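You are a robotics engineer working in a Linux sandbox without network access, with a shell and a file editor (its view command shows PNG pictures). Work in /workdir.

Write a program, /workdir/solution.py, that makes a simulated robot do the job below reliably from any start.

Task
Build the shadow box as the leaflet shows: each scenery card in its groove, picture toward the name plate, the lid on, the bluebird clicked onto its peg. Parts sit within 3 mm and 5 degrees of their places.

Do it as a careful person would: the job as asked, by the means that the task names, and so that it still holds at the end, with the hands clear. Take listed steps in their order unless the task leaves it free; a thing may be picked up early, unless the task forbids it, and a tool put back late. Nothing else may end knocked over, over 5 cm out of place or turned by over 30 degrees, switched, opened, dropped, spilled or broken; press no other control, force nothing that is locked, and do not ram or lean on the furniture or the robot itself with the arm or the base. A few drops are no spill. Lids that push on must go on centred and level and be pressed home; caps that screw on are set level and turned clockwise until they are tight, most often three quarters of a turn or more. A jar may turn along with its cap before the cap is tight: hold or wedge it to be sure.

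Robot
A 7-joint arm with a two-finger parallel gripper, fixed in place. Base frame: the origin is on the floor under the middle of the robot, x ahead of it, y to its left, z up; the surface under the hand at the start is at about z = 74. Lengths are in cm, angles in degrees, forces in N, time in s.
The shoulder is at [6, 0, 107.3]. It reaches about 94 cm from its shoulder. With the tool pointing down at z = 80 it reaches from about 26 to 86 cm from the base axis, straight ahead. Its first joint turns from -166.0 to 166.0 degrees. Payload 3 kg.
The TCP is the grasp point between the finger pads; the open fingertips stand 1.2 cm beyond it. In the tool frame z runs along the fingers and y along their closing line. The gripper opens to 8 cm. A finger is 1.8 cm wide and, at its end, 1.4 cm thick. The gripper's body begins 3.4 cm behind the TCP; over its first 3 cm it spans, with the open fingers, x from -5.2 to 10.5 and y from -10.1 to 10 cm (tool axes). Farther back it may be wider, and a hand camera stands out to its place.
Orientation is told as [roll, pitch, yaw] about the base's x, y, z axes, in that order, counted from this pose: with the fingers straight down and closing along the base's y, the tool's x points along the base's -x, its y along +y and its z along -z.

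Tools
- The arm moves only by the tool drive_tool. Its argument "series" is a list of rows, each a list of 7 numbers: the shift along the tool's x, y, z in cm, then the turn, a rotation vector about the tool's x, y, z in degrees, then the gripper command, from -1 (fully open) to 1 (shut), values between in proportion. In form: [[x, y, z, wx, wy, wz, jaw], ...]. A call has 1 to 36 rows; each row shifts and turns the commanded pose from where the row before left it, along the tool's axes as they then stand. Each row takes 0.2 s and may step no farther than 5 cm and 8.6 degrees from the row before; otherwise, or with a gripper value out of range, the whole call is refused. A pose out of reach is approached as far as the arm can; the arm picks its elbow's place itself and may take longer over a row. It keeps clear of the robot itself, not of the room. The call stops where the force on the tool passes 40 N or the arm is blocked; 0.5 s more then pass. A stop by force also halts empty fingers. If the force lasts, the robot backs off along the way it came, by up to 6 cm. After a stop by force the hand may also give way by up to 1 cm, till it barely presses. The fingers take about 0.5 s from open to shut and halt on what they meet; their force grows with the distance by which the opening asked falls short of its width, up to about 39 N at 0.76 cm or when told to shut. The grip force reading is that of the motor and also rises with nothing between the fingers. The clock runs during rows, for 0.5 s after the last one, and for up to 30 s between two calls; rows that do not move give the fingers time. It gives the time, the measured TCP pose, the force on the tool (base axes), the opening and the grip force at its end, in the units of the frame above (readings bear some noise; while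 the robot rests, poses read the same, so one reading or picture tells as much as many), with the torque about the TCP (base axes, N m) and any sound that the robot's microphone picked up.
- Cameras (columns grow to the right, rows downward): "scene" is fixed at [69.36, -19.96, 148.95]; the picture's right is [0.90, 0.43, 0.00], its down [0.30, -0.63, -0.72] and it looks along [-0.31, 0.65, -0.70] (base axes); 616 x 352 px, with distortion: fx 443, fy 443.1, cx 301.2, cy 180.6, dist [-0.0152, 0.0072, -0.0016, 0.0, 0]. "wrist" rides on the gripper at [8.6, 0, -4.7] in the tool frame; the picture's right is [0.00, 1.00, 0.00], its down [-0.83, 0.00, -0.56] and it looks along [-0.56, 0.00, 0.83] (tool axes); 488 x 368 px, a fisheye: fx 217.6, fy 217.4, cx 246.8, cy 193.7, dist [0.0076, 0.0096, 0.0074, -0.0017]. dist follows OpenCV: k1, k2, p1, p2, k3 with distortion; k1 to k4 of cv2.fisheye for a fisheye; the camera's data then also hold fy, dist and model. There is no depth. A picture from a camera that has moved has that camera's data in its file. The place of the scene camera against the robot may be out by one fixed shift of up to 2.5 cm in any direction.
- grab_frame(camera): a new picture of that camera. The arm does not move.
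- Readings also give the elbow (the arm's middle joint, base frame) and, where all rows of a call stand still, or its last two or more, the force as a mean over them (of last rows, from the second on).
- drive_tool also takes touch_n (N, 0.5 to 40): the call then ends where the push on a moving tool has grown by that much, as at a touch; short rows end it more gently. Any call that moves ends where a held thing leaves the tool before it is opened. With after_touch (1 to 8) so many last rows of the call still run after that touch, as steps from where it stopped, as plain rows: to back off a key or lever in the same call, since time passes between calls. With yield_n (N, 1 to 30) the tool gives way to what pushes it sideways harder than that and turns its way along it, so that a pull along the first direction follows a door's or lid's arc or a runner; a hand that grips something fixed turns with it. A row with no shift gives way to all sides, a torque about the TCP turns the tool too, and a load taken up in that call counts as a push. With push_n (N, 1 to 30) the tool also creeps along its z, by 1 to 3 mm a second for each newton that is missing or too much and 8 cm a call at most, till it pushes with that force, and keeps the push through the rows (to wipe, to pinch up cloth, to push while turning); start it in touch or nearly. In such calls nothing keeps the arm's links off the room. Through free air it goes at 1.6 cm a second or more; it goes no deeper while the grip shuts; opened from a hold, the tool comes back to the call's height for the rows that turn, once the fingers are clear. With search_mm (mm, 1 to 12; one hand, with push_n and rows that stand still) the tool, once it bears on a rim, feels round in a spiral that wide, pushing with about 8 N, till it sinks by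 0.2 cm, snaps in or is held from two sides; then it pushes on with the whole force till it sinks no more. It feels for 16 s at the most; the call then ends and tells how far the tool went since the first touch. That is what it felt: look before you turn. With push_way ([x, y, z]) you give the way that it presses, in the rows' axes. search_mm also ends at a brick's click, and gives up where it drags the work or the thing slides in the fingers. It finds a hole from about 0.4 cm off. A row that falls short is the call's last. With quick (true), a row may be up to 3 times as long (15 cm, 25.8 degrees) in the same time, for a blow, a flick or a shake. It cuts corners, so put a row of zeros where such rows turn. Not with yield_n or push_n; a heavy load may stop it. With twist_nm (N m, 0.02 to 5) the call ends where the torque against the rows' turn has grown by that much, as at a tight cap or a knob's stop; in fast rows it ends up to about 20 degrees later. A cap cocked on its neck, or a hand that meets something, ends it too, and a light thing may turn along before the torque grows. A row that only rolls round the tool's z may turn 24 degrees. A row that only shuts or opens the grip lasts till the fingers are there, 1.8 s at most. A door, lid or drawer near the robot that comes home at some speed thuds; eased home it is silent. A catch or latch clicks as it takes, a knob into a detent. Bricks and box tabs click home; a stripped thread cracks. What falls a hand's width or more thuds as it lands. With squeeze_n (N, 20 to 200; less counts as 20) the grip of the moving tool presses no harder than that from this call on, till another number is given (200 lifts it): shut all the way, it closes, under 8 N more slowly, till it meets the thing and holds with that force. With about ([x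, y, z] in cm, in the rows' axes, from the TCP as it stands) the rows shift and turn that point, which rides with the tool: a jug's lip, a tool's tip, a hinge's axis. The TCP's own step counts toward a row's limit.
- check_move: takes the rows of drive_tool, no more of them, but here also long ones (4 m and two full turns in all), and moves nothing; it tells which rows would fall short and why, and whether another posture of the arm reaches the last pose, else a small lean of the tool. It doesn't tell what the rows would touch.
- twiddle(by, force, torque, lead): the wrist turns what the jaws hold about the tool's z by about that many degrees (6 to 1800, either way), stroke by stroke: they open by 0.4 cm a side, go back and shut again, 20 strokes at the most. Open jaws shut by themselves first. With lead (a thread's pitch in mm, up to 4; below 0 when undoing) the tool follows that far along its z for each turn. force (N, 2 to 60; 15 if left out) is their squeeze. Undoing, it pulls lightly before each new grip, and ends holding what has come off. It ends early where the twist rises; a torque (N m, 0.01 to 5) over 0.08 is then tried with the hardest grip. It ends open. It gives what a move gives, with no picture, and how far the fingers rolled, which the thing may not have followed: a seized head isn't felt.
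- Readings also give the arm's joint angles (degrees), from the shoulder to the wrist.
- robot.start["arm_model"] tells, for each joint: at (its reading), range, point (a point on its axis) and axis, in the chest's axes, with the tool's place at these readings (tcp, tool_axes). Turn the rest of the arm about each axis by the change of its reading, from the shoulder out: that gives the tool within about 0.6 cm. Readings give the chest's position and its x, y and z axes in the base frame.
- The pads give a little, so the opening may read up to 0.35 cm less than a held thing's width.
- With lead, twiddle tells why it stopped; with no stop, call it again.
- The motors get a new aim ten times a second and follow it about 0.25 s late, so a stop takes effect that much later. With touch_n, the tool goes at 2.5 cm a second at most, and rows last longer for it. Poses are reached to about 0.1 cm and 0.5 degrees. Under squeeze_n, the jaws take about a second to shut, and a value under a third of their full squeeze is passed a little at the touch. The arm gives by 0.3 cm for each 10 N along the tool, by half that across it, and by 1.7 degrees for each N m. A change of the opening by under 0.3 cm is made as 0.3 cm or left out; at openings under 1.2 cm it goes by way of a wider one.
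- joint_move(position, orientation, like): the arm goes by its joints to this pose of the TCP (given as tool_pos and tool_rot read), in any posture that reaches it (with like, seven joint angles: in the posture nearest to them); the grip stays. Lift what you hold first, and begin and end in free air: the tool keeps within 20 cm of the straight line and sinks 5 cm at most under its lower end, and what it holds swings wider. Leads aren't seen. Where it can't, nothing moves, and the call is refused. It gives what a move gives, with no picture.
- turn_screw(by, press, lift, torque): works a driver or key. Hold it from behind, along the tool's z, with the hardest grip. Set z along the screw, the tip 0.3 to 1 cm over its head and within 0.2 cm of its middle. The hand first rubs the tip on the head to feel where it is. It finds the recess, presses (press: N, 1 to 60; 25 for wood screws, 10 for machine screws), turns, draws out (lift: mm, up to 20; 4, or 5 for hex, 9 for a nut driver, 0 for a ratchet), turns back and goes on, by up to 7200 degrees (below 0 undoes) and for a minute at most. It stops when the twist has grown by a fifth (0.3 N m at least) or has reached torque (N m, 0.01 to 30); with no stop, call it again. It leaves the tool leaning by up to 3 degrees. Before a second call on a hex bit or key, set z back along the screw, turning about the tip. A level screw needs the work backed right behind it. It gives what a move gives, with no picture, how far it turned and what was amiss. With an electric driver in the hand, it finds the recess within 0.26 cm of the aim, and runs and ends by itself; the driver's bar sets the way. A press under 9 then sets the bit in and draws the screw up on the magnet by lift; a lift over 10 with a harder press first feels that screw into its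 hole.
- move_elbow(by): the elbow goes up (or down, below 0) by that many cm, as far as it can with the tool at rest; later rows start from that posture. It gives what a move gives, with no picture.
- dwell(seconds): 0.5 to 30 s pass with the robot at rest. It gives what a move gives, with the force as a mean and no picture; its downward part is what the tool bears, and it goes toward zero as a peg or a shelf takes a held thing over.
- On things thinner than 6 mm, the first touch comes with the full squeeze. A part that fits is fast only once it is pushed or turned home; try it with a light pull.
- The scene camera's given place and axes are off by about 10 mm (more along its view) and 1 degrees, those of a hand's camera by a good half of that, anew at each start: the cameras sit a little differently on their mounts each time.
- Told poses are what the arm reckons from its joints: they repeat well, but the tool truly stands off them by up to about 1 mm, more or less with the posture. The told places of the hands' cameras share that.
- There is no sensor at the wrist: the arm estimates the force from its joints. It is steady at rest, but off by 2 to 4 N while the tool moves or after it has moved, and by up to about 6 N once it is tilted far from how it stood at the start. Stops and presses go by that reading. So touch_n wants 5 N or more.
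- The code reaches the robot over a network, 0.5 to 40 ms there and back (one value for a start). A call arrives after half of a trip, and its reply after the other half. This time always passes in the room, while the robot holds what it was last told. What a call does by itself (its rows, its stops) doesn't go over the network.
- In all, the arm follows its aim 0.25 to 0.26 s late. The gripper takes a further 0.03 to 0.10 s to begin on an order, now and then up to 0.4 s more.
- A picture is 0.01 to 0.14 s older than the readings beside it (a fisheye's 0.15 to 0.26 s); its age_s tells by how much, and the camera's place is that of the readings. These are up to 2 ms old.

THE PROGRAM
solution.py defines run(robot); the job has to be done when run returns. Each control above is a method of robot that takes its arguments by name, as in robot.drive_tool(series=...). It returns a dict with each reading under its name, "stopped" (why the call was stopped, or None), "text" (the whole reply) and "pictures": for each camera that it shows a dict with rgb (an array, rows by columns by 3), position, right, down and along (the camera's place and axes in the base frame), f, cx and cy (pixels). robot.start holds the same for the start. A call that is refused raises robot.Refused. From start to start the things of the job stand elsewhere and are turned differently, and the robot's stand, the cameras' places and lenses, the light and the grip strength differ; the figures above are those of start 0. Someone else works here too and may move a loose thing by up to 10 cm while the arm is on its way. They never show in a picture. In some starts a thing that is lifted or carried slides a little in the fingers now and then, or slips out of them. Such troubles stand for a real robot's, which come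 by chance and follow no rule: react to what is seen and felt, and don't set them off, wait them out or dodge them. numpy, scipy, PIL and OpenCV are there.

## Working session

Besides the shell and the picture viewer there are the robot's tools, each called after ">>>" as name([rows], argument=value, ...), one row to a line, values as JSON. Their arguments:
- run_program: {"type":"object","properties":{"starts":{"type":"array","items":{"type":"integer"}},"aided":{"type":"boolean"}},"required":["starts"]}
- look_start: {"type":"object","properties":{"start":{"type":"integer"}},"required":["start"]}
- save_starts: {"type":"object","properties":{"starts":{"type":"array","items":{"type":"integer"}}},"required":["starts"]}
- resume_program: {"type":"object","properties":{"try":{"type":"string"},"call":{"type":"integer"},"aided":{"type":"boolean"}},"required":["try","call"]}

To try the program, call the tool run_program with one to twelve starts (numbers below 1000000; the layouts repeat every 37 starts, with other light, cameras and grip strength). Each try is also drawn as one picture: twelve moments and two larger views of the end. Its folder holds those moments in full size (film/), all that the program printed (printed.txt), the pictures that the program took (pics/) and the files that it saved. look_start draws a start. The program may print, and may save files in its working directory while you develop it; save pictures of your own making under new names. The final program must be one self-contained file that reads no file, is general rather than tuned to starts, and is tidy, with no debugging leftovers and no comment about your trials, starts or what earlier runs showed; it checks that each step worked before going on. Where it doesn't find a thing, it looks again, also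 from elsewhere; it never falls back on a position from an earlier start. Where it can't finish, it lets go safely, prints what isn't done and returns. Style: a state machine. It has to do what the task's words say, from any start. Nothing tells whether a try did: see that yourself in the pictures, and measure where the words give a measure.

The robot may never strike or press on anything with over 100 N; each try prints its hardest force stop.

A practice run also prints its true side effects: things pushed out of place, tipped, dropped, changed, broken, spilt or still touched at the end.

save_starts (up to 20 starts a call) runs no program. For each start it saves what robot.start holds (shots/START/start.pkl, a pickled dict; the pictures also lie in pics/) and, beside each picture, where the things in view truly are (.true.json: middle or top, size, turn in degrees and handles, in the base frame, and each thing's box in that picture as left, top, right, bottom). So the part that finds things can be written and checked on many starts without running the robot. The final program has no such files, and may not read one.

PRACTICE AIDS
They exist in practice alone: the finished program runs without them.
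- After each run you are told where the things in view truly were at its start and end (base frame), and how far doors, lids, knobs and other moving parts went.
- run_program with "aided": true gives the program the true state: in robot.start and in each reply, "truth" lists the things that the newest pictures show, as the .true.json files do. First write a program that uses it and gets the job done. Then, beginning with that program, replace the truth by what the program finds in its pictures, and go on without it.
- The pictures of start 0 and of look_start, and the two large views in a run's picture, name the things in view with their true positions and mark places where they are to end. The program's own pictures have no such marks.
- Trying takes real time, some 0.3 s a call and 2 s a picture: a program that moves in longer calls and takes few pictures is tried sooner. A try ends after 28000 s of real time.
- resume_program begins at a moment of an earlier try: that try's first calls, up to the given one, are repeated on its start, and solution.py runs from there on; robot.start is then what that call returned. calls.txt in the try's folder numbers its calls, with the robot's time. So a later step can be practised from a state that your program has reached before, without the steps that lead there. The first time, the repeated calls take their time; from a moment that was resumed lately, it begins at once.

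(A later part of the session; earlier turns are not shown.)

```bash
cd /workdir; cat src/40_kit.py src/50_match.py
```

```text
# ---------------------------------------------------------------- the kit and the hand

# The leaflet's order, from the back groove to the one at the name plate.
CARDS = ("blue", "purple", "teal", "green", "brown", "yellow", "red")
CARD_COLOURS = {
    "blue": (70, 125, 175), "purple": (105, 60, 145), "teal": (20, 110, 110), "green": (70, 130, 35),
    "brown": (110, 60, 35), "yellow": (200, 165, 35), "red": (160, 35, 35),
}
CARD_BACK, CARD_BACK_LIT = (150, 138, 122), (195, 190, 178)
MAT, TABLE, WOOD, WALNUT = (100, 112, 120), (220, 192, 135), (195, 160, 105), (115, 78, 58)
CREAM, BRASS, SHADOW = (205, 200, 180), (205, 185, 100), (48, 38, 24)
BIRD_BLUE, BIRD_WING, BIRD_BREAST = (70, 120, 185), (50, 78, 145), (215, 115, 50)

BOARD_LENGTH, BOARD_WIDTH, BOARD_THICKNESS = 84.0, 31.0, 0.9
BOARD_THIRDS = [(x, 0, 0) for x in (-26, 0, 26)]
TABLE_LEVEL = 74.0
STANDS = [(-34.5, y) for y in (10.5, 3.5, -3.5)] + [(-18.5, y) for y in (10.5, 3.5, -3.5, -10.5)]
CARD_WIDTH, CARD_HEIGHT, CARD_THICKNESS = 13.0, 10.0, 0.2
CARD_STILE, CARD_RAIL = 1.0, 1.3  # the widths of a card's borders: beside its window, and over and under it
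CARD_MIDDLE = np.array([0, 0, CARD_HEIGHT / 2])
FRAME_HEIGHT, FRAME_FLOOR = 11.7, 1.55
GROOVES = 2.4 * (3 - np.arange(7))
LID_SKIRT, LID_TOP, LID_BLOCK, LID_PEG = 0.8, 1.2, 3.4, 4.4
LID_SEAT = FRAME_HEIGHT - LID_SKIRT
BIRD_HEIGHT, BIRD_THICKNESS, BIRD_TIPS = 3.65, 1.4, 3.0
BIRD_LYING = 99.0  # how far the bird is tipped over when it lies on its side


def board_solids():
    """Origin in the middle of the top; the card stands are at the -x end."""
    x, y = BOARD_LENGTH / 2, BOARD_WIDTH / 2
    solids = [box((-x, x), (-y, y), (-BOARD_THICKNESS, 0), MAT)]
    for x, y in STANDS:
        solids += [box((x - 4.55, x + 4.55), (y + s * 0.15, y + s * 1.22), (0, 1.6), WOOD) for s in (-1, 1)]
    return solids


@lru_cache(maxsize=None)
def card_solid(colour, y=0.0, z=0.0):
    """Origin in the middle of the lower edge; the picture faces -y."""
    x, half = CARD_WIDTH / 2, CARD_THICKNESS / 2
    return box((-x, x), (y - half, y + half), (z, z + CARD_HEIGHT), CARD_COLOURS[colour]).coat((0, 1, 0), CARD_BACK)


# What stands in each card's window, roughly, as convex outlines in x and z.
SCENERY = {
    "blue": [[(-5.5, 1.3), (-5.5, 8.7), (5.5, 8.7), (5.5, 1.3)]],
    "purple": [[(-5.5, 1.3), (-5.5, 5.6), (-3.6, 6.5), (-0.8, 4.6), (-0.8, 1.3)],
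               [(-0.8, 1.3), (-0.8, 4.6), (2.2, 5.8), (5.5, 4.6), (5.5, 1.3)]],
    "teal": [[(-5.5, 1.3), (-5.5, 3.2), (5.5, 3.2), (5.5, 1.3)], [(-5.1, 3.2), (-4.3, 6.0), (-3.5, 3.2)],
             [(1.8, 3.2), (2.6, 6.4), (3.3, 3.2)], [(3.3, 3.2), (4.5, 7.9), (5.5, 3.2)]],
    "green": [[(-5.5, 1.3), (-5.5, 3.1), (-2.0, 2.8), (1.0, 1.9), (1.0, 1.3)], [(1.0, 1.3), (1.0, 1.9), (5.5, 2.5), (5.5, 1.3)]],
    "brown": [[(-5.5, 4.8), (-5.5, 6.2), (-3.5, 7.3), (-0.8, 7.4), (0.5, 6.2), (0.3, 4.6)]],
    "yellow": [[(-4.4, 1.3), (-4.4, 3.8), (-3.0, 3.8), (-3.0, 1.3)], [(1.9, 1.3), (1.9, 3.6), (4.8, 4.4), (4.8, 1.3)]],
    "red": [[(-5.5, 8.1), (-5.5, 8.7), (5.5, 8.7), (5.5, 8.1)],
            [(-5.5, 6.8), (-5.5, 8.1), (-4.0, 8.1)], [(5.5, 6.8), (5.5, 8.1), (4.0, 8.1)]],
}


def pierced_card(colour):
    """The card as its four borders and its scenery."""
    half, x = CARD_THICKNESS / 2, CARD_WIDTH / 2
    spans = [((-x, x), (0, CARD_RAIL)), ((-x, x), (CARD_HEIGHT - CARD_RAIL, CARD_HEIGHT))]
    spans += [((s * (x - CARD_STILE), s * x), (CARD_RAIL, CARD_HEIGHT - CARD_RAIL)) for s in (-1, 1)]
    solids = [box(across, (-half, half), up, CARD_COLOURS[colour]) for across, up in spans]
    solids += [Solid(outline, 1, -half, half, CARD_COLOURS[colour]) for outline in SCENERY[colour]]
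    return [solid.coat((0, 1, 0), CARD_BACK_LIT) for solid in solids]


def on_card_border(spots):
    return (np.abs(spots[:, 0]) > CARD_WIDTH / 2 - CARD_STILE - 0.01) | (np.abs(spots[:, 2] - 5) > 5 - CARD_RAIL - 0.01)


def frame_solids():
    """Origin in the middle of the foot; the name plate is at -y."""
    top, floor, end = FRAME_HEIGHT, FRAME_FLOOR, 8.6
    solids = [
        box((-6.65, 6.65), (-end, end), (0, floor), (150, 145, 130)),
        box((-6.0, 6.0), (-10.4, -end), (0, 1.2), WALNUT),
        box((-3.8, 3.8), (-10.15, -8.9), (0.1, 1.22), BRASS),
    ]

    def flank(groove, side):
        return [(groove + side * 0.44, top), (groove + side * 0.15, top - 0.44), (groove + side * 0.15, floor)]

    fronts = [flank(g, 1) for g in GROOVES] + [[(-end, top), (-end, floor)]]
    backs = [[(end, top), (end, floor)]] + [flank(g, -1) for g in GROOVES]
    for s in (-1, 1):
        solids.append(box((s * 6.65, s * 7.6), (-end, end), (0, top), CREAM).coat((-s, 0, 0), SHADOW))
        for front, back in zip(fronts, backs):
            rib = Solid(front + back[::-1], 0, *sorted((s * 5.96, s * 6.65)), WOOD)
            rib.colours[(np.abs(rib.normals[:, 1]) > 0.99) & (rib.offsets < end - 0.1)] = SHADOW
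            solids.append(rib)
    return solids


def lid_solids():
    """Origin in the middle of the skirt's lower rim; the middle bar runs along y."""
    z = (LID_SKIRT, LID_TOP)
    solids = [
        box((-0.9, 0.9), (-7.82, 7.82), z, WALNUT),
        box((-1.1, 1.1), (-2.4, 2.4), (LID_TOP, LID_BLOCK), WOOD),
        cylinder(0.27, LID_BLOCK, LID_PEG - 0.05, WOOD, 12),
    ]
    for s in (-1, 1):
        solids += [
            box((s * 6.22, s * 8.2), (-9.2, 9.2), z, WALNUT),
            box((-6.22, 6.22), (s * 7.82, s * 9.2), z, WALNUT),
            box((s * 7.8, s * 8.2), (-9.2, 9.2), (0, LID_SKIRT), WALNUT),
            box((-7.8, 7.8), (s * 8.8, s * 9.2), (0, LID_SKIRT), WALNUT),
        ]
    return solids


BIRD_OUTLINE = [
    [(-2.48, 2.93), (-2.42, 3.22), (-2.25, 3.33), (-2.02, 3.25), (-1.15, 2.74), (-1.45, 2.33), (-2.3, 2.73)],
    [(-1.45, 2.33), (-1.15, 2.74), (0.2, 2.76), (1.7, 2.58), (1.58, 2.24), (1.4, 1.83), (1.15, 1.48),
     (0.8, 1.22), (-0.4, 1.2), (-0.8, 1.4), (-1.1, 1.68)],
    [(0.2, 2.76), (0.65, 3.43), (0.95, 3.65), (1.3, 3.69), (1.55, 3.58), (1.85, 3.25), (1.85, 2.8), (1.7, 2.58)],
    [(1.85, 3.25), (2.4, 3.0), (1.85, 2.8)],
]
BIRD_PATCHES = [
    (BIRD_WING, [(-1.38, 2.38), (-1.08, 2.7), (0.2, 2.74), (0.55, 2.55), (-0.55, 2.04), (-1.05, 2.08)]),
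    (BIRD_BREAST, [(0.2, 1.85), (0.38, 2.3), (0.75, 2.55), (1.2, 2.57), (1.58, 2.32), (1.39, 1.84),
                   (1.14, 1.49), (0.79, 1.23), (0.45, 1.22), (0.26, 1.5)]),
]


def bird_solids():
    """Origin at the mouth of the socket; the beak points along x."""
    half = BIRD_THICKNESS / 2
    solids = [cylinder(1.1, 0, 1.2, WOOD, 24)]
    solids += [Solid(outline, 1, -half, half, BIRD_BLUE) for outline in BIRD_OUTLINE]
    for colour, outline in BIRD_PATCHES:
        solids += [Solid(outline, 1, *sorted((s * (half - 0.002), s * (half + 0.002))), colour) for s in (-1, 1)]
    return solids


@lru_cache(maxsize=64)
def finger_solids(width, margin=0.0):
    """The fingers at this opening, in the tool's axes."""
    m, half = margin, width / 2
    return [solid for s in (-1, 1) for solid in (
        box((-0.9 - m, 0.9 + m), (s * (half - m / 2), s * (half + 1.4 + m)), (-1.1 - m, 1.2 + m)),
        box((-1.1 - m, 1.1 + m), (s * (half + 0.6), s * (half + 2.7 + m)), (-3.4, -0.9 + m)))]


def palm_solids(m=0.0):
    return [box((-2.4 - m, 2.4 + m), (-10.2 - m, 10.2 + m), (-12, -3.4 + m)),
            box((-5.2 - m, -2.4), (-2.6 - m, 2.6 + m), (-12, -4.45 + m))]


def whole_hand(width):
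    return finger_solids(width) + PALM + WRIST


PALM = palm_solids()
WRIST = [box((2.4, 10.5), (-2.8, 2.8), (-12, -5.8)), box((2.4, 12.2), (-2.8, 2.8), (-12, -7.5)),
         box((-5.5, 5.5), (-5.5, 5.5), (-28, -10.5))]
CAMERA_PLACE = np.array([8.56, 0.0, -4.77])
MOUNT_LEEWAY = (0.7,) * 6  # how far the camera may sit off its told place, in cm and degrees
SIGHT_LINE = rotation((0, -20, 0))[:, 2]  # a direction well inside the wrist picture

# Coarse stand-ins, for keeping clear of things.
FRAME_BULK = [box((-7.6, 7.6), (-8.6, 8.6), (0, FRAME_HEIGHT)), box((-6, 6), (-10.4, -8.6), (0, 1.3))]
FRAME_SHELL = [box((s * 5.96, s * 7.6), (-8.6, 8.6), (0, FRAME_HEIGHT)) for s in (-1, 1)]
FRAME_SHELL.append(box((-6, 6), (-10.4, 8.6), (0, FRAME_FLOOR)))
LID_BULK = [box((-8.2, 8.2), (-9.2, 9.2), (0, LID_TOP)), box((-1.1, 1.1), (-2.4, 2.4), (0, LID_PEG))]
BIRD_BULK = [box((-2.5, 2.4), (-1.1, 1.1), (0, BIRD_HEIGHT))]
STAND_BULK = [box((x - 4.55, x + 4.55), (y - 1.22, y + 1.22), (0, 1.6)) for x, y in STANDS]
GROUND = [board_solids()[0], box((-80, 80), (-50, 50), (-5, -BOARD_THICKNESS))]
# Round the board: where the leaflet leans back behind it, and whatever may be beyond its ends.
KEEP_OUT = [Solid([(19, -1), (38, 26), (50, 26), (50, -1)], 0, -36, 36),
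            box((54, 80), (-20, 50), (-1, 7)), box((-120, -51), (-90, 50), (-1, 60))]

BOARD = Shape(board_solids(), 0.8, lambda p: (np.abs(p[:, 2]) < 0.01) | (p[:, 2] > 1.5))
FRAME = Shape(frame_solids(), 0.35, lambda p: p[:, 2] > 0.05)
ROUGH_FRAME = Shape(FRAME.solids, 1.0, lambda p: p[:, 2] > 0.05)
LID = Shape(lid_solids(), 0.3, lambda p: p[:, 2] > LID_TOP - 0.2)
BIRD = Shape(bird_solids(), 0.15)
ROUGH_BIRD = Shape(BIRD.solids, 0.4)
CARD_SHAPES = {c: Shape([card_solid(c)], 0.2, lambda p: p[:, 2] > 2.0) for c in CARDS}
WHOLE_CARD_SHAPES = {c: Shape(pierced_card(c), 0.3, on_card_border) for c in CARDS}
HELD_CARD_SHAPES = {c: Shape([card_solid(c)], 0.2, lambda p: np.abs(p[:, 0]) > 2) for c in CARDS}

# ---------------------------------------------------------------- matching shapes to pictures

Sighting = namedtuple("Sighting", "pose score count")
Edges = namedtuple("Edges", "spots pixels normals weights expected")


def match_edges(view, shape, place, reach, screens):
    """For each edge spot in sight, the likeliest picture edge within reach pixels across it."""
    eye = apply(inverse(place), view.eye)
    index = shape.visible(eye)
    index = index[view.shows(apply(place, shape.spots[index]), screens)]
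    spots = shape.spots[index]
    pixels = view.pixels(apply(place, spots))
    along = view.pixels(apply(place, spots + 0.02 * shape.tangents[index])) - pixels
    along /= np.linalg.norm(along, axis=1, keepdims=True) + 1e-9
    across = np.c_[-along[:, 1], along[:, 0]]
    before, after = (paint(shape.solids, eye, view.rays(pixels + d * across) @ place[:3, :3], place[2, :3])
                     for d in (-0.7, 0.7))
    outline = np.isnan(before[:, 0]) != np.isnan(after[:, 0])
    change = np.nan_to_num(after - before)
    useful = outline | (np.linalg.norm(change, axis=1) > 20)
    spots, pixels, along, across, before, after, outline, change = (
        a[useful] for a in (spots, pixels, along, across, before, after, outline, change))

    steps = np.arange(-reach - 2, reach + 2.01, 0.5)
    line = pixels[:, None] + across[:, None] * steps[:, None]
    profile = sum(view.sample(line + d * along[:, None]) for d in (-1, 0, 1)) / 3
    slope = profile[:, 4:-2] - profile[:, 2:-4]
    change /= np.linalg.norm(change, axis=1, keepdims=True) + 1e-9
    strength = np.where(outline[:, None], np.linalg.norm(slope, axis=-1), np.einsum("nsc,nc->ns", slope, change))
    # On an outline the background is unknown, but the inner side should look more like the thing.
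    own = np.nan_to_num(np.fmax(before, after))[:, None]
    likeness = unlikeness(profile[:, 6:], own) - unlikeness(profile[:, :-6], own)
    likeness *= np.where(np.isnan(after[:, :1]), 1, -1)
    belief = np.where(outline[:, None], np.clip(0.7 + 4 * likeness, 0.2, 1), 1)
    steps = steps[3:-3]
    merit = np.minimum(strength, 35) * belief * np.exp(-0.5 * (steps / (0.7 * reach)) ** 2)
    middle = strength[:, 1:-1]
    merit = np.where((middle >= strength[:, :-2]) & (middle > strength[:, 2:]) & (middle > 4), merit[:, 1:-1], 0)
    row, best = np.arange(len(spots)), merit.argmax(1) + 1
    a, b, c = (strength[row, best + d] for d in (-1, 0, 1))
    offset = steps[best] + 0.25 * (a - c) / np.minimum(a - 2 * b + c, -1e-6)
    found = merit.max(1) > 0
    weights = np.minimum(b / 20, 1) * belief[row, best]
    return Edges(spots[found], (pixels + across * offset[:, None])[found], across[found], weights[found], len(spots))


def fit(shape, start, views, leeway, reaches=(5, 3, 2, 2), screens=(), mount_leeway=None):
    """Moves the shape from its start until its edges lie on those of the pictures.

    leeway holds the spread expected along and about the shape's axes. With mount_leeway the
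    camera's seat on the hand is solved for too, and left in the views. The score is the share
    of the expected edges that the pictures bear out.
    """
    spread = np.array([*leeway, *(mount_leeway or ())], float)
    x, mount = np.zeros(len(spread)), views[0].mount

    def placed(x):
        if mount_leeway:
            for view in views:
                view.mount = mount @ nudge(x[6:])
        return start @ nudge(x[:6])

    def misses(x):
        place = placed(x)
        return np.concatenate([np.sum((view.pixels(apply(place, e.spots)) - e.pixels) * e.normals, 1)
                               for view, e in zip(views, edges)])

    for reach in reaches:
        place = placed(x)
        edges = [match_edges(view, shape, place, reach, screens) for view in views]
        weights, miss = np.concatenate([e.weights for e in edges]), misses(x)
        slopes = np.stack([(misses(x + 1e-3 * axis) - miss) / 1e-3 for axis in np.eye(len(x))], 1)
        step = np.zeros(len(x))
        for _ in range(8):
            w = weights / (1 + ((miss + slopes @ step) / max(0.4, reach / 4)) ** 2)
            step = -np.linalg.solve(slopes.T @ (slopes * w[:, None]) + np.diag(spread ** -2.0),
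                                    slopes.T @ (w * miss) + x / spread ** 2)
        x = x + step
    expected = sum(e.expected for e in edges)
    score = np.sum(np.minimum(2 * weights, 1) * (np.abs(misses(x)) < 0.8)) / max(expected, 1)
    return Sighting(placed(x), float(score), expected)


class Plan:
    """A grid of points on a level plane, for looking at pictures as if from straight above."""

    def __init__(self, place, half_length, half_width, cell):
        self.place, self.cell = place, cell
        self.xs, self.ys = np.arange(-half_length, half_length, cell), np.arange(-half_width, half_width, cell)
        x, y = np.meshgrid(self.xs, self.ys)
        self.points = apply(place, np.stack([x, y, 0 * x], -1))

    def picture(self, view, screens=()):
        return view.sample(view.pixels(self.points)), view.shows(self.points, screens)

    def pose_at(self, row, column, yaw):
        return self.place @ flat(self.xs[column], self.ys[row], 0, yaw)


def correlate(image, kernel):
    return cv2.filter2D(np.float32(image), -1, np.float32(kernel), borderType=cv2.BORDER_CONSTANT)


def peaks(scores, plan, yaws, count, apart):
    """The poses of the best scores (by yaw, row and column), each well apart from the others."""
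    scores, out, cells = scores.copy(), [], int(apart / plan.cell)
    for _ in range(count):
        k, row, column = np.unravel_index(scores.argmax(), scores.shape)
        out.append(plan.pose_at(row, column, yaws[k]))
        near = np.abs(wrap(2 * (yaws - yaws[k]))) < 40
        scores[near, max(row - cells, 0):row + cells + 1, max(column - cells, 0):column + cells + 1] = -np.inf
    return out


def search_board(views):
    """Where a board-sized patch is much bluer than the table round it."""
    plan = Plan(shift(30, 0, TABLE_LEVEL + BOARD_THICKNESS), 110, 130, 1.5)
    x, y = np.meshgrid(*[np.arange(-36, 37) * plan.cell] * 2)
    yaws = np.arange(0, 180, 3.0)
    scores = np.zeros((len(yaws), *plan.points.shape[:2]))
    for view in views:
        rgb, seen = plan.picture(view)
        blue = np.log((rgb[..., 2] + 12) / (rgb[..., 0] + 12))
        seen &= rgb.sum(-1) > 60
        for k, yaw in enumerate(np.radians(yaws)):
            outside = np.maximum(np.abs(x * np.cos(yaw) + y * np.sin(yaw)) - BOARD_LENGTH / 2,
                                 np.abs(y * np.cos(yaw) - x * np.sin(yaw)) - BOARD_WIDTH / 2)
            means, shares = [], []
            for band in ((outside < 0) & (outside > -6), (outside > 0) & (outside < 4)):
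                shares.append(correlate(seen, band / band.sum()))
                means.append(correlate(blue * seen, band / band.sum()) / np.maximum(shares[-1], 0.05))
            scores[k] += (means[0] - means[1]) * np.minimum(*shares)
    distance = np.linalg.norm(plan.points[..., :2], axis=-1)
    scores[:, (distance < 35) | (distance > 95)] = -np.inf
    return peaks(scores, plan, yaws, 1, 0)[0]


def search_outline(shape, level, views, area, half_length, half_width, count, screens=()):
    """Likely poses, up to a half turn, of a shape that stands on the area: by its edges at one level."""
    plan = Plan(area @ shift(z=level), half_length + 13, half_width + 13, 0.3)
    field, weight = 0, 1e-6
    for view in views:
        rgb, seen = plan.picture(view, screens)
        slope = cv2.Sobel(rgb, cv2.CV_32F, 1, 0) / 8 + 1j * cv2.Sobel(rgb, cv2.CV_32F, 0, 1) / 8
        doubled = np.sum(slope ** 2, -1)
        trust = seen / np.sum((plan.points - view.eye) ** 2, -1) ** 2 * 1e6
        field, weight = field + trust * doubled / (np.abs(doubled) + 150), weight + trust
    field = [cv2.GaussianBlur(np.float32(part(field / weight)), None, 0.8) for part in (np.real, np.imag)]
    chosen = shape.usable & (np.abs(shape.spots[:, 2] - level) < 0.01)
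    spots, tangents = shape.spots[chosen] @ [1, 1j, 0], shape.tangents[chosen] @ [1, 1j, 0]
    yaws, scores = np.arange(0, 180, 3.0), []
    for spin in np.exp(1j * np.radians(yaws)):
        kernel, cells = np.zeros((91, 91), complex), spots * spin / plan.cell
        np.add.at(kernel, (np.rint(cells.imag).astype(int) + 45, np.rint(cells.real).astype(int) + 45),
                  -(tangents * spin) ** 2)
        scores.append(correlate(field[0], kernel.real) + correlate(field[1], kernel.imag))
    scores = np.array(scores)
    scores[:, np.abs(plan.ys) > half_width] = scores[:, :, np.abs(plan.xs) > half_length] = -np.inf
    return [place @ shift(z=-level) for place in peaks(scores, plan, yaws, count, 2.0)]


def best_of(sightings):
    return max(sightings, key=lambda s: s.score * min(s.count, 60))


def fit_held_card(view, card, colour):
    """The pose of a card in the fingers, which shows edge-on: from that line, and from where the line ends."""
    seen = fit(HELD_CARD_SHAPES[colour], card, [view], (0.01, 0.15, 0.01, 1, 0.01, 1), (4, 3, 2))
    slides = np.arange(-2, 2.01, 0.02)
    corners = grid(np.sign(apply(inverse(card), view.eye)[0]) * CARD_WIDTH / 2 + slides, 0, 0)
    scale = norm(np.diff(view.pixels(apply(seen.pose, corners[100] + grid(0, 0, (0, 0.1)))), axis=0)) / 0.1
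    pixels = view.pixels(apply(seen.pose, corners[:, None] + grid(0, 0, np.arange(-5.5, 6) / scale)))
    across = view.sample(pixels[:, :, None] + grid((-6, -2, -1, 0, 1, 2, 6), 0, 0)[:, :2])
    unlike = unlikeness(across, CARD_COLOURS[colour])
    present = np.clip((np.minimum(unlike[..., 0], unlike[..., -1]) - unlike[..., 1:-1].min(-1)) / 0.15, 0, 1)
    clear = present[:, 7:].mean(1) - present[:, :5].mean(1)
    rough = np.argmax(clear - 0.1 * np.abs(slides))
    middle = across[:, :, 1:-1].mean(2)
    step = np.linalg.norm(middle[:, 6:8].mean(1) - middle[:, 4:6].mean(1), axis=-1)
    slide = slides[np.argmax(step * (np.abs(slides - slides[rough]) < 0.2))]
    return Sighting(seen.pose @ shift(x=slide * (clear[rough] > 0.5)), seen.score, seen.count)


def card_evidence(view, colour, board, screens):
    """A picture of 1 where this card shows and -1 where it does not.

    A card's back is as pale as the frame, the leaflet and the room, so it counts for less in front of those.
    """
    bench = np.min([unlikeness(view.rgb, c) for c in (MAT, TABLE, WOOD, WALNUT)], axis=0)
    front = np.min([unlikeness(view.rgb, np.multiply(CARD_COLOURS[colour], k)) for k in (1, 1.4)], axis=0)
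    front, back = (np.clip(12 * (np.minimum(bench, most) - unlike), -1, 1)
                   for unlike, most in ((front, 0.45), (unlikeness(view.rgb, CARD_BACK_LIT), 0.2)))
    rows, columns = front.shape
    ground = view.on_level(grid(np.arange(0, columns, 3), np.arange(0, rows, 3), 0)[:, :2], board[2, 3])
    plain = view.shows(ground, screens) & np.all(np.abs(apply(inverse(board), ground)[:, :2]) < (50, 19), axis=1)
    plain = cv2.erode(np.uint8(plain).reshape(-1, len(front[0, ::3])), np.ones((3, 3)))
    plain = cv2.resize(plain, (columns, rows), interpolation=cv2.INTER_NEAREST)
    return np.float32(np.maximum(front, np.minimum(back, 0.2 + plain)))


def search_card(colour, views, board, spot, screens):
    """Likely poses of a card that lies or leans anyhow near the spot: random ones, bred for a good match."""
    cell, count, kept, random = 0.5, 3000, 80, np.random.default_rng(len(views))
    span, levels = np.arange(-22, 22, cell), np.arange(-1.5, 15, cell)
    points = grid(span, span, levels) + (*spot[:2], board[2, 3])
    votes = np.mean([view.sample(view.pixels(points), card_evidence(view, colour, board, screens))
                     * view.shows(points, screens) for view in views], axis=0)
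    votes[np.any(np.abs(apply(inverse(board), points)[:, :2]) > (52, 22), axis=1)] = 0
    field = np.pad(votes.reshape(len(span), len(span), -1).transpose(1, 0, 2), 1)
    odds = np.exp(8 * votes.astype(float))

    probes = grid(np.arange(-7, 7.1), 0, np.arange(-0.6, 11, 0.93))
    solid = inside(pierced_card(colour), probes)
    weights = np.where(solid, 1 / solid.sum(), -0.6 / (~solid).sum())
    probes -= CARD_MIDDLE

    out = []
    for tip, scatter in ((90, 6), (90, 6), (90, 20), (90, 50), (45, 15), (45, 15), (10, 10), (10, 10)):
        turns = Rotation.from_rotvec(random.choice((-tip, tip), (count, 1)) * (1, 0, 0), degrees=True)
        turns = Rotation.from_rotvec(random.uniform(0, 360, (count, 1)) * UP, degrees=True) * turns
        turns = Rotation.from_rotvec(random.normal(0, scatter, (count, 3)) * (1, 1, 0), degrees=True) * turns
        places = points[random.choice(len(points), count, p=odds / odds.sum())]
        places = places - turns.apply(random.choice(probes[solid], count))
        for spread in np.geomspace(1.5, 0.15, 15):
            cells = (probes @ turns.as_matrix().transpose(0, 2, 1) + places[:, None] - points[0]) / cell + 1.5
            cells = np.clip(cells.astype(int), 0, np.array(field.shape) - 1)
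            parents = np.tile(np.argsort(-field[tuple(cells.transpose(2, 0, 1))] @ weights)[:kept], 11)
            noise = random.normal(0, spread, (len(parents), 6))
            noise[:kept] = 0
            places = places[parents] + noise[:, :3]
            turns = Rotation.from_rotvec(10 * noise[:, 3:], degrees=True) * turns[parents]
        out.append(pose(places[0], turns[0].as_matrix()) @ pose(-CARD_MIDDLE))
    return out


def right_way_round(colour, card, before, views, screens):
    """Of the four poses with this outline, the one that the card's face and scenery bear out.

    Where they tell little, it is the one that is the right way up and has turned least from before.
    """
    probes = grid(np.linspace(-6, 6, 31), 0, np.linspace(0.65, 9.35, 26))
    border, solid = on_card_border(probes), inside(pierced_card(colour), probes)
    telling = solid != solid.reshape(31, 26)[::-1, ::-1].ravel()

    def merit(place):
        total, weight = 0, 0.3
        for view in views:
            points = apply(place, probes)
            rgb, seen = view.sample(view.pixels(points)), view.shows(points, screens)
            if np.sum(seen & border) > 20:
                facing = -unit(apply(inverse(place), view.eye) - CARD_MIDDLE)[1]
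                face = np.median(rgb[seen & border], axis=0)
                coloured = np.clip(5 * (unlikeness(face, CARD_BACK_LIT) - unlikeness(face, CARD_COLOURS[colour])), -1, 1)
                alike = np.clip(1 - np.linalg.norm(rgb - face, axis=1) / 70, 0, 1)
                scenery = np.sum((alike * (2 * solid - 1))[seen & telling]) / (np.sum(seen & telling) + 10)
                total, weight = total + facing * coloured + 3 * abs(facing) * scenery, weight + abs(facing)
        return total / weight + 0.15 * place[:3, 0] @ before[:3, 0] + 0.3 * place[2, 2]

    middle = card @ pose(CARD_MIDDLE)
    return max([card, *(middle @ turn(*axis) @ pose(-CARD_MIDDLE) for axis in 180 * np.eye(3))], key=merit)


def fit_loose_card(colour, start, before, views, screens):
    for _ in range(2):
        start = right_way_round(colour, start, before, views, screens)
        seen = fit(WHOLE_CARD_SHAPES[colour], start, views, (1, 1, 1, 8, 8, 8), (6, 4, 3, 2, 2), screens)
        start = seen.pose
    return seen
```

```bash
cd /workdir; cat src/10_geom.py src/20_view.py src/30_shape.py src/60_arm.py
```

```text
from collections import Counter, namedtuple
from functools import lru_cache
from itertools import islice, product

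import cv2
import numpy as np
from scipy.optimize import least_squares, linear_sum_assignment
from scipy.spatial.transform import Rotation

# ---------------------------------------------------------------- geometry (cm, degrees)

UP = np.array([0.0, 0.0, 1.0])
DOWN = np.diag([-1.0, 1.0, -1.0])  # the tool's axes at roll = pitch = yaw = 0


def rotation(vector):
    return Rotation.from_rotvec(np.asarray(vector, float), degrees=True).as_matrix()


def rotation_vector(matrix):
    return Rotation.from_matrix(matrix).as_rotvec(degrees=True)


def pose(place=(0, 0, 0), axes=np.eye(3)):
    out = np.eye(4)
    out[:3, :3], out[:3, 3] = axes, place
    return out


def shift(x=0.0, y=0.0, z=0.0):
    return pose((x, y, z))


def turn(x=0.0, y=0.0, z=0.0):
    return pose(axes=rotation((x, y, z)))


def flat(x, y, z, yaw):
    return shift(x, y, z) @ turn(z=yaw)


def nudge(six):
    return pose(six[:3], rotation(six[3:]))


def inverse(T):
    return pose(-T[:3, :3].T @ T[:3, 3], T[:3, :3].T)


def apply(T, points):
    return np.asarray(points, float) @ T[:3, :3].T + T[:3, 3]


def difference(A, B):
    """Pose B seen from pose A, as a shift and a rotation vector."""
    D = inverse(A) @ B
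    return np.r_[D[:3, 3], rotation_vector(D[:3, :3])]


def yaw_of(T):
    return np.degrees(np.arctan2(T[1, 0], T[0, 0]))


def lean_of(T):
    return np.degrees(np.arccos(np.clip(T[2, 2], -1, 1)))


def upright(T):
    return flat(*T[:3, 3], yaw_of(T))


def wrap(angle):
    return (angle + 180) % 360 - 180


def norm(v):
    return float(np.linalg.norm(v))


def unit(v):
    return np.asarray(v) / norm(v)


def grid(xs, ys, zs):
    return np.stack(np.meshgrid(xs, ys, zs), -1).reshape(-1, 3)


FLIP = pose(axes=DOWN)


# ---------------------------------------------------------------- cameras


class View:
    """One picture, with its lens and the told pose of its camera."""

    def __init__(self, picture, gains=1.0):
        axes = np.array([picture["right"], picture["down"], picture["along"]], float).T
        self.told = pose(picture["position"], Rotation.from_matrix(axes).as_matrix())
        self.focal = np.array([picture["f"], picture.get("fy", picture["f"])], float)
        self.centre = np.array([picture["cx"], picture["cy"]], float)
        self.dist = np.array(picture.get("dist", np.zeros(5)), float)
        self.fisheye = picture.get("model") == "fisheye"
        self.rgb = np.asarray(picture["rgb"])[:, :, :3].astype(np.float32) * np.float32(gains)
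        self.mount = np.eye(4)  # the true camera as seen from the told one
        self.screens = []  # (solids, pose) of what rides with the camera and hides things

    @property
    def camera(self):
        return self.told @ self.mount

    def lens(self, local):
        """Pixels of points given in the camera's axes."""
        x, y, z = local[..., 0], local[..., 1], local[..., 2]
        k = self.dist
        if self.fisheye:
            r = np.maximum(np.hypot(x, y), 1e-9)
            t = np.minimum(np.arctan2(r, z), 1.5)
            s = t * t
            scale = t * (1 + s * (k[0] + s * (k[1] + s * (k[2] + s * k[3])))) / r
            a, b = x * scale, y * scale
        else:
            z = np.maximum(z, 1e-3)
            x, y = np.clip(x / z, -3, 3), np.clip(y / z, -3, 3)
            s = x * x + y * y
            scale = 1 + s * (k[0] + s * (k[1] + s * k[4]))
            a = x * scale + 2 * k[2] * x * y + k[3] * (s + 2 * x * x)
            b = y * scale + k[2] * (s + 2 * y * y) + 2 * k[3] * x * y
        return np.stack([a, b], -1) * self.focal + self.centre

    @property
    def eye(self):
        return self.camera[:3, 3]

    def pixels(self, points):
        return self.lens(apply(inverse(self.camera), points))

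    def rays(self, pixels):
        """Unit directions, in the base frame, of the rays through these pixels."""
        pixels = np.asarray(pixels, float)
        aim = (pixels - self.centre) / self.focal
        guess = aim.copy()
        for _ in range(8):
            if self.fisheye:
                t = np.maximum(np.linalg.norm(guess, axis=-1, keepdims=True), 1e-9)
                local = np.concatenate([guess / t * np.sin(t), np.cos(t)], -1)
            else:
                local = np.concatenate([guess, np.ones_like(guess[..., :1])], -1)
            guess = guess + aim - (self.lens(local) - self.centre) / self.focal
        local /= np.linalg.norm(local, axis=-1, keepdims=True)
        return local @ self.camera[:3, :3].T

    def on_level(self, pixels, z):
        rays, eye = self.rays(pixels), self.eye
        return eye + rays * ((z - eye[2]) / np.minimum(rays[..., 2], -1e-3))[..., None]

    def shows(self, points, screens=()):
        """Which of the points lie in the picture with nothing known in front of them."""
        local = apply(inverse(self.camera), points.reshape(-1, 3))
        u, v = self.lens(local).T
        rows, columns = self.rgb.shape[:2]
        ok = (u > 3) & (u < columns - 4) & (v > 3) & (v < rows - 4)
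        ok &= local[:, 2] > 0.47 * np.linalg.norm(local, axis=1)
        for solids, place in [*self.screens, *screens]:
            back = inverse(place)
            ok[ok] = ~hidden(solids, apply(back, self.eye), apply(back, points.reshape(-1, 3)[ok]))
        return ok.reshape(points.shape[:-1])

    def sample(self, pixels, image=None):
        image = self.rgb if image is None else image
        spots = np.asarray(pixels, np.float32).reshape(-1, 2)
        count = len(spots)
        spots = np.pad(spots, ((0, 512 - count % 512), (0, 0))).reshape(-1, 512, 2)
        values = cv2.remap(image, spots, None, cv2.INTER_LINEAR, borderMode=cv2.BORDER_REPLICATE)
        return values.reshape(-1, *image.shape[2:])[:count].reshape(*np.shape(pixels)[:-1], *image.shape[2:])



def tint(rgb):
    """Colour as two log ratios and a lightly weighted brightness, so that shade counts little."""
    r, g, b = np.moveaxis(np.log(np.asarray(rgb, np.float32) + 12), -1, 0)
    return np.stack([r - g, b - g, 0.1 * (r + g + b)], -1)


def unlikeness(rgb, colour):
    return np.linalg.norm(tint(rgb) - tint(colour), axis=-1)


# ---------------------------------------------------------------- shapes


class Solid:
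    """A convex prism: a polygon drawn out along one axis."""

    def __init__(self, polygon, axis, low, high, colour=(0, 0, 0)):
        polygon = np.asarray(polygon, float)
        n = len(polygon)
        self.colour = colour
        self.corners = np.vstack([np.insert(polygon, axis, level, axis=1) for level in (low, high)])
        step = np.roll(polygon, -1, 0) - polygon
        outward = np.c_[step[:, 1], -step[:, 0]] / np.linalg.norm(step, axis=1)[:, None]
        outward *= np.sign(np.sum(outward * (polygon - polygon.mean(0)), 1))[:, None]
        self.normals = np.vstack([np.insert(outward, axis, 0, axis=1), -np.eye(3)[axis], np.eye(3)[axis]])
        self.offsets = np.r_[np.sum(outward * polygon, 1), -low, high]
        i, j = np.arange(n), (np.arange(n) + 1) % n
        self.edges = np.r_[np.c_[i, j], np.c_[i + n, j + n], np.c_[j, j + n]]
        self.faces = np.r_[np.c_[i, 0 * i + n], np.c_[i, 0 * i + n + 1], np.c_[i, j]]
        self.colours = np.tile(np.array(colour, float), (n + 2, 1))

    def coat(self, direction, colour):
        """Gives the face that looks in this direction a colour of its own."""
        self.colours[self.normals @ direction > 0.99] = colour
        return self

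    def span(self, eye, offsets):
        """Where the lines eye + t * offsets enter and leave the solid, and the face of entry."""
        slope = self.normals @ offsets.T
        slope[np.abs(slope) < 1e-9] = 1e-9
        t = (self.offsets - self.normals @ eye)[:, None] / slope
        entries = np.where(slope < 0, t, -np.inf)
        return entries.max(0), np.where(slope > 0, t, np.inf).min(0), entries.argmax(0)


def box(x, y, z, colour=(0, 0, 0)):
    x, y, z = sorted(x), sorted(y), sorted(z)
    return Solid([(x[0], y[0]), (x[1], y[0]), (x[1], y[1]), (x[0], y[1])], 2, z[0], z[1], colour)


def cylinder(radius, low, high, colour, sides):
    angles = np.linspace(0, 2 * np.pi, sides, endpoint=False)
    return Solid(radius * np.c_[np.cos(angles), np.sin(angles)], 2, low, high, colour)


def corners_of(solids):
    return np.vstack([solid.corners for solid in solids])


def inside(solids, points):
    return np.any([np.max(points @ solid.normals.T - solid.offsets, 1) < 0 for solid in solids], axis=0)


def hidden(solids, eye, points, slack=0.03):
    """Which of the points lie behind or in one of the solids, seen from the eye."""
    offsets = points - eye
    length = np.linalg.norm(offsets, axis=-1)
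    out = np.zeros(length.shape, bool)
    for solid in solids:
        enter, leave, _ = solid.span(eye, offsets)
        out |= (np.minimum(leave, 1) - np.maximum(enter, 0)) * length > slack
    return out


def gap(first, first_place, second, second_place):
    """How far apart two sets of solids are at the least, up to 10 cm (below zero where they overlap)."""
    least, between = 10.0, inverse(second_place) @ first_place
    for a in first:
        corners, normals = apply(between, a.corners), a.normals @ between[:3, :3].T
        for b in second:
            if np.max((corners @ b.normals.T).min(0) - b.offsets) < least:
                axes = np.vstack([normals, -b.normals, np.cross(normals[:, None], b.normals).reshape(-1, 3)])
                lengths = np.linalg.norm(axes, axis=1)
                axes = (axes[lengths > 0.01] / lengths[lengths > 0.01, None]).T
                least = min(least, np.max((b.corners @ axes).min(0) - (corners @ axes).max(0)))
    return least


def distance_to(solids, points):
    """About how far the nearest of the points is from the solids."""
    return min(np.linalg.norm(np.maximum(points @ s.normals.T - s.offsets, 0), axis=1).min() for s in solids)


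def paint(solids, eye, rays, up):
    """The colour that each ray should meet (NaN where it misses), lit from above."""
    depth, colours = np.full(len(rays), np.inf), np.full((len(rays), 3), np.nan)
    for solid in solids:
        enter, leave, face = solid.span(eye, rays)
        hit = (enter > 0) & (enter < leave) & (enter < depth - 1e-6)
        lit = solid.colours * (0.65 + 0.35 * (solid.normals @ up))[:, None]
        depth[hit], colours[hit] = enter[hit], lit[face[hit]]
    return colours


class Shape:
    """A thing made of solids, with spots along its edges to be matched in pictures."""

    def __init__(self, solids, spacing, keep=None):
        self.solids = solids
        self.cover = []  # solids that ride with the thing and only hide parts of it
        starts = np.vstack([s.corners[s.edges[:, 0]] for s in solids])
        steps = np.vstack([s.corners[s.edges[:, 1]] for s in solids]) - starts
        sides = np.vstack([s.normals[s.faces] for s in solids])
        lengths = np.linalg.norm(steps, axis=1)
        counts = np.maximum(1, np.round(lengths / spacing)).astype(int)
        edge = np.repeat(np.arange(len(starts)), counts)
        along = np.concatenate([(np.arange(n) + 0.5) / n for n in counts])
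        self.spots = starts[edge] + steps[edge] * along[:, None]
        self.tangents = (steps / lengths[:, None])[edge]
        self.sides = sides[edge]
        self.sharp = np.sum(self.sides[:, 0] * self.sides[:, 1], 1) < 0.85
        self.usable = np.ones(len(edge), bool) if keep is None else keep(self.spots)
        owner = np.repeat(np.arange(len(solids)), [len(s.edges) for s in solids])[edge]
        self.usable &= ~self.seams(owner)

    def seams(self, owner):
        """Spots where two solids of one colour join flush, so that no edge shows."""
        out = np.zeros(len(owner), bool)
        colours = np.array([str(s.colour) for s in self.solids])[owner]
        for index, solid in enumerate(self.solids):
            level = self.spots @ solid.normals.T - solid.offsets
            flush = (np.abs(level) < 1e-3) & (np.max(self.sides @ solid.normals.T, 1) > 0.999)
            beyond = self.spots + 0.02 * self.sides.sum(1)
            near = (level.max(1) < 1e-3) & (np.sum(beyond @ solid.normals.T - solid.offsets > 0, 1) <= 1)
            out |= near & flush.any(1) & (owner != index) & (colours == str(solid.colour))
        return out

    def visible(self, eye):
        """Indices of the spots that show as edges from the eye (in the shape's axes)."""
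        facing = np.einsum("nij,nj->ni", self.sides, eye - self.spots) > 0
        index = np.flatnonzero(self.usable & facing.any(1) & (self.sharp | ~facing.all(1)))
        return index[~hidden(self.solids + self.cover, eye, self.spots[index])]



# ---------------------------------------------------------------- the arm


class Setback(Exception):
    """A step did not work as it should."""


class Arm:
    """Moves of the tool. Each is planned from the measured pose, which takes out steady errors."""

    WRIST_BACK, WRIST_ASIDE, STRETCH = 20.7, 8.8, 71.2
    ROLL_MIDDLE, ROLL_PLAY = -45.0, 168.0
    KNUCKLE_ASIDE, KNUCKLE_RADIUS = 9.7, 8.5  # the ball in which the forearm ends

    def __init__(self, robot):
        self.robot = robot
        self.sounds, self.from_camera = [], []
        self.note(robot.start)
        self.jaw = float(np.clip(1 - self.width / 4, -1, 1))
        self.shoulder = np.add(robot.start["chest position"], robot.start["arm_model"]["point"][0])

    def note(self, reading):
        turned = Rotation.from_euler("xyz", reading["tool_rot"], degrees=True).as_matrix()
        self.reading, self.tool, self.width = reading, pose(reading["tool_pos"], turned @ DOWN), reading["width"]
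        self.sounds.append(str(reading.get("heard", "")))

    def heard(self, *words):
        return any(word in sound for word in words for sound in self.sounds)

    def steady(self, camera):
        """The told pose of the wrist camera bears less noise than the tool's own reading."""
        self.from_camera.append(difference(camera, self.tool))
        self.tool = camera @ nudge(np.mean(self.from_camera, axis=0))

    # ---- reach

    def azimuth(self, point):
        return np.degrees(np.arctan2(point[1] - self.shoulder[1], point[0] - self.shoulder[0]))

    def stretch(self, T):
        """How far the wrist is from the shoulder at this pose of the tool."""
        x, y, z = apply(inverse(T), self.shoulder) + (0, 0, self.WRIST_BACK)
        return np.hypot(np.hypot(x, y) - self.WRIST_ASIDE, z)

    def roll(self, T):
        """About how far the last joint is from the middle of its range at this pose."""
        x, y, _ = apply(inverse(T), self.shoulder + 20 * UP)
        return wrap(np.degrees(np.arctan2(-y, x)) - self.ROLL_MIDDLE)

    def knuckles(self, T):
        """Where the forearm may end at this pose of the tool, as the elbow swings."""
        x, y, _ = apply(inverse(T), self.shoulder + 20 * UP)
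        middle = (*self.KNUCKLE_ASIDE * unit((x, y)), -self.WRIST_BACK)
        return np.array([apply(T @ turn(z=angle), middle) for angle in (0, 25, 50)])

    def reaches(self, *poses):
        return all(self.stretch(T) < self.STRETCH and abs(self.roll(T)) < self.ROLL_PLAY for T in poses)

    def manages(self, poses):
        """Asks the robot whether it can follow these poses from where it is."""
        rows = self.rows_through(poses[::-(len(poses) // 36 + 1)][::-1])
        return "every row is in reach" in self.robot.check_move(series=rows)["text"]

    # ---- paths

    def axes_at(self, point, spin, tilt):
        """Tool axes by their spin and their tilt from straight down, as the shoulder faces the point."""
        return rotation((0, 0, self.azimuth(point))) @ rotation(tilt) @ rotation((0, 0, -spin)) @ DOWN

    def spin_and_tilt(self, T):
        """The reverse of axes_at; of the spins a full turn apart, the one that the last joint allows."""
        local = rotation((0, 0, -self.azimuth(T[:3, 3]))) @ T[:3, :3] @ DOWN
        _, _, z, w = Rotation.from_matrix(local).as_quat()
        joint = self.reading["joint angles"][6] if T is self.tool else self.ROLL_MIDDLE + self.roll(T)
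        spin = joint + wrap(-2 * np.degrees(np.arctan2(z, w)) - joint)
        return np.r_[spin, rotation_vector(local @ rotation((0, 0, spin)))]

    def route(self, start, target, clearance, hull):
        """Up until the hull's points (in tool axes) are over the clearance, across, and down to the target."""
        first, last = (np.r_[T[:3, 3], self.spin_and_tilt(T)] for T in (start, target))
        count = int(max(norm((last - first)[:3]) / 3.5, norm((last - first)[3:]) / 7)) + 2
        across = [pose(s[:3], self.axes_at(s[:3], s[3], s[4:])) for s in np.linspace(first, last, count)]
        level = clearance - min((hull @ T[2, :3]).min() for T in across)
        for T, height in zip(across, np.linspace(max(first[2], level), max(last[2], level), count)):
            T[2, 3] = height
        return self.lines(start, [*across, target])

    @staticmethod
    def lines(start, targets, step=3.8, swing=8.2):
        """Poses a row apart on the straight lines from the start through the targets."""
        poses = [start]
        for target in targets:
            begin = poses[-1]
            way, spin = target[:3, 3] - begin[:3, 3], difference(begin, target)[3:]
            count = int(np.ceil(max(norm(way) / step, norm(spin) / swing) - 1e-6))
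            poses += [pose(begin[:3, 3] + way * t / count, begin[:3, :3] @ rotation(spin * t / count))
                      for t in range(1, count + 1)]
        return poses[1:] or [start]

    def slid(self, target, point=(0, 0, 0)):
        """The present orientation, placed so that a point (in tool axes) is where the target would put it."""
        return pose(apply(target, point) - apply(self.tool, point)) @ self.tool

    def gaze(self, point, distance, spin=0.0, sideways=0.0, outward=0.0):
        """A tool pose in reach from which the wrist camera sees the point."""
        for more in range(0, 45, 5):
            axes = self.axes_at(point, spin, (sideways, -outward - more, 0))
            T = pose(point - axes @ (CAMERA_PLACE + distance * SIGHT_LINE), axes)
            if self.stretch(T) < self.STRETCH - 2.5:
                break
        return T

    # ---- moves

    def still(self, count):
        return [[0.0] * 6 + [self.jaw]] * count

    def rows_through(self, poses):
        return [[*map(float, difference(a, b)), self.jaw] for a, b in zip([self.tool, *poses], poses)]

    def drive(self, rows, **options):
        """Sends the rows; tells whether a touch that was asked for ended them."""
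        for first in range(0, len(rows), 36):
            self.note(self.robot.drive_tool(series=rows[first:first + 36], **options))
            stopped = self.reading["stopped"]
            if stopped and "as much as was asked" in stopped:
                return True
            if stopped or "out of reach" in self.reading["text"]:
                raise Setback(stopped or "a pose is out of reach")
        return False

    def follow(self, poses):
        self.drive(self.rows_through(poses) + self.still(2))
        miss = difference(poses[-1], self.tool)
        if norm(miss[:3]) > 1.5 or norm(miss[3:]) > 4:
            raise Setback("the arm fell short of its aim")

    def move(self, *targets, step=3.8):
        self.follow(self.lines(self.tool, targets, step))

    def rise(self, height):
        """Gently for the first stretch, where the fingers or their load are still among things."""
        gentle = self.lines(self.tool, [shift(z=min(height, 2)) @ self.tool], 0.7)
        self.follow(gentle + self.lines(gentle[-1], [shift(z=height) @ self.tool], 2.5))

    def feel(self, *targets, force=8.0, step=0.5):
        """Goes straight to the targets unless something is in the way; tells whether something is.

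        The force is only an estimate, so a touch counts when it comes twice at one place.
        """
        before = None
        for _ in range(4):
            if not self.drive(self.rows_through(self.lines(self.tool, targets, step)), touch_n=force):
                return False
            if before is not None and norm(difference(before, self.tool)[:3]) < 0.25:
                break
            before, targets = self.tool, targets[-1:]
        return True

    def press(self, force):
        """Presses straight down with about this force."""
        below = shift(z=-0.8 - 0.04 * force) @ self.tool
        self.drive(self.rows_through(self.lines(self.tool, [below], 0.12)), touch_n=force)

    def seek(self, millimetres):
        """Feels round for the opening under the load, and eases off again."""
        down = [float(v) for v in -self.tool[2, :3]]
        self.note(self.robot.drive_tool(series=self.still(10), push_n=9, search_mm=millimetres, push_way=down))
        self.drive(self.rows_through([shift(z=0.25) @ self.tool]) + self.still(2))

    def grip(self, opening, gently=False):
        self.jaw = float(1 - opening / 4)
        self.drive(self.still(7 if gently else 5), squeeze_n=20 if gently else 200)
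```

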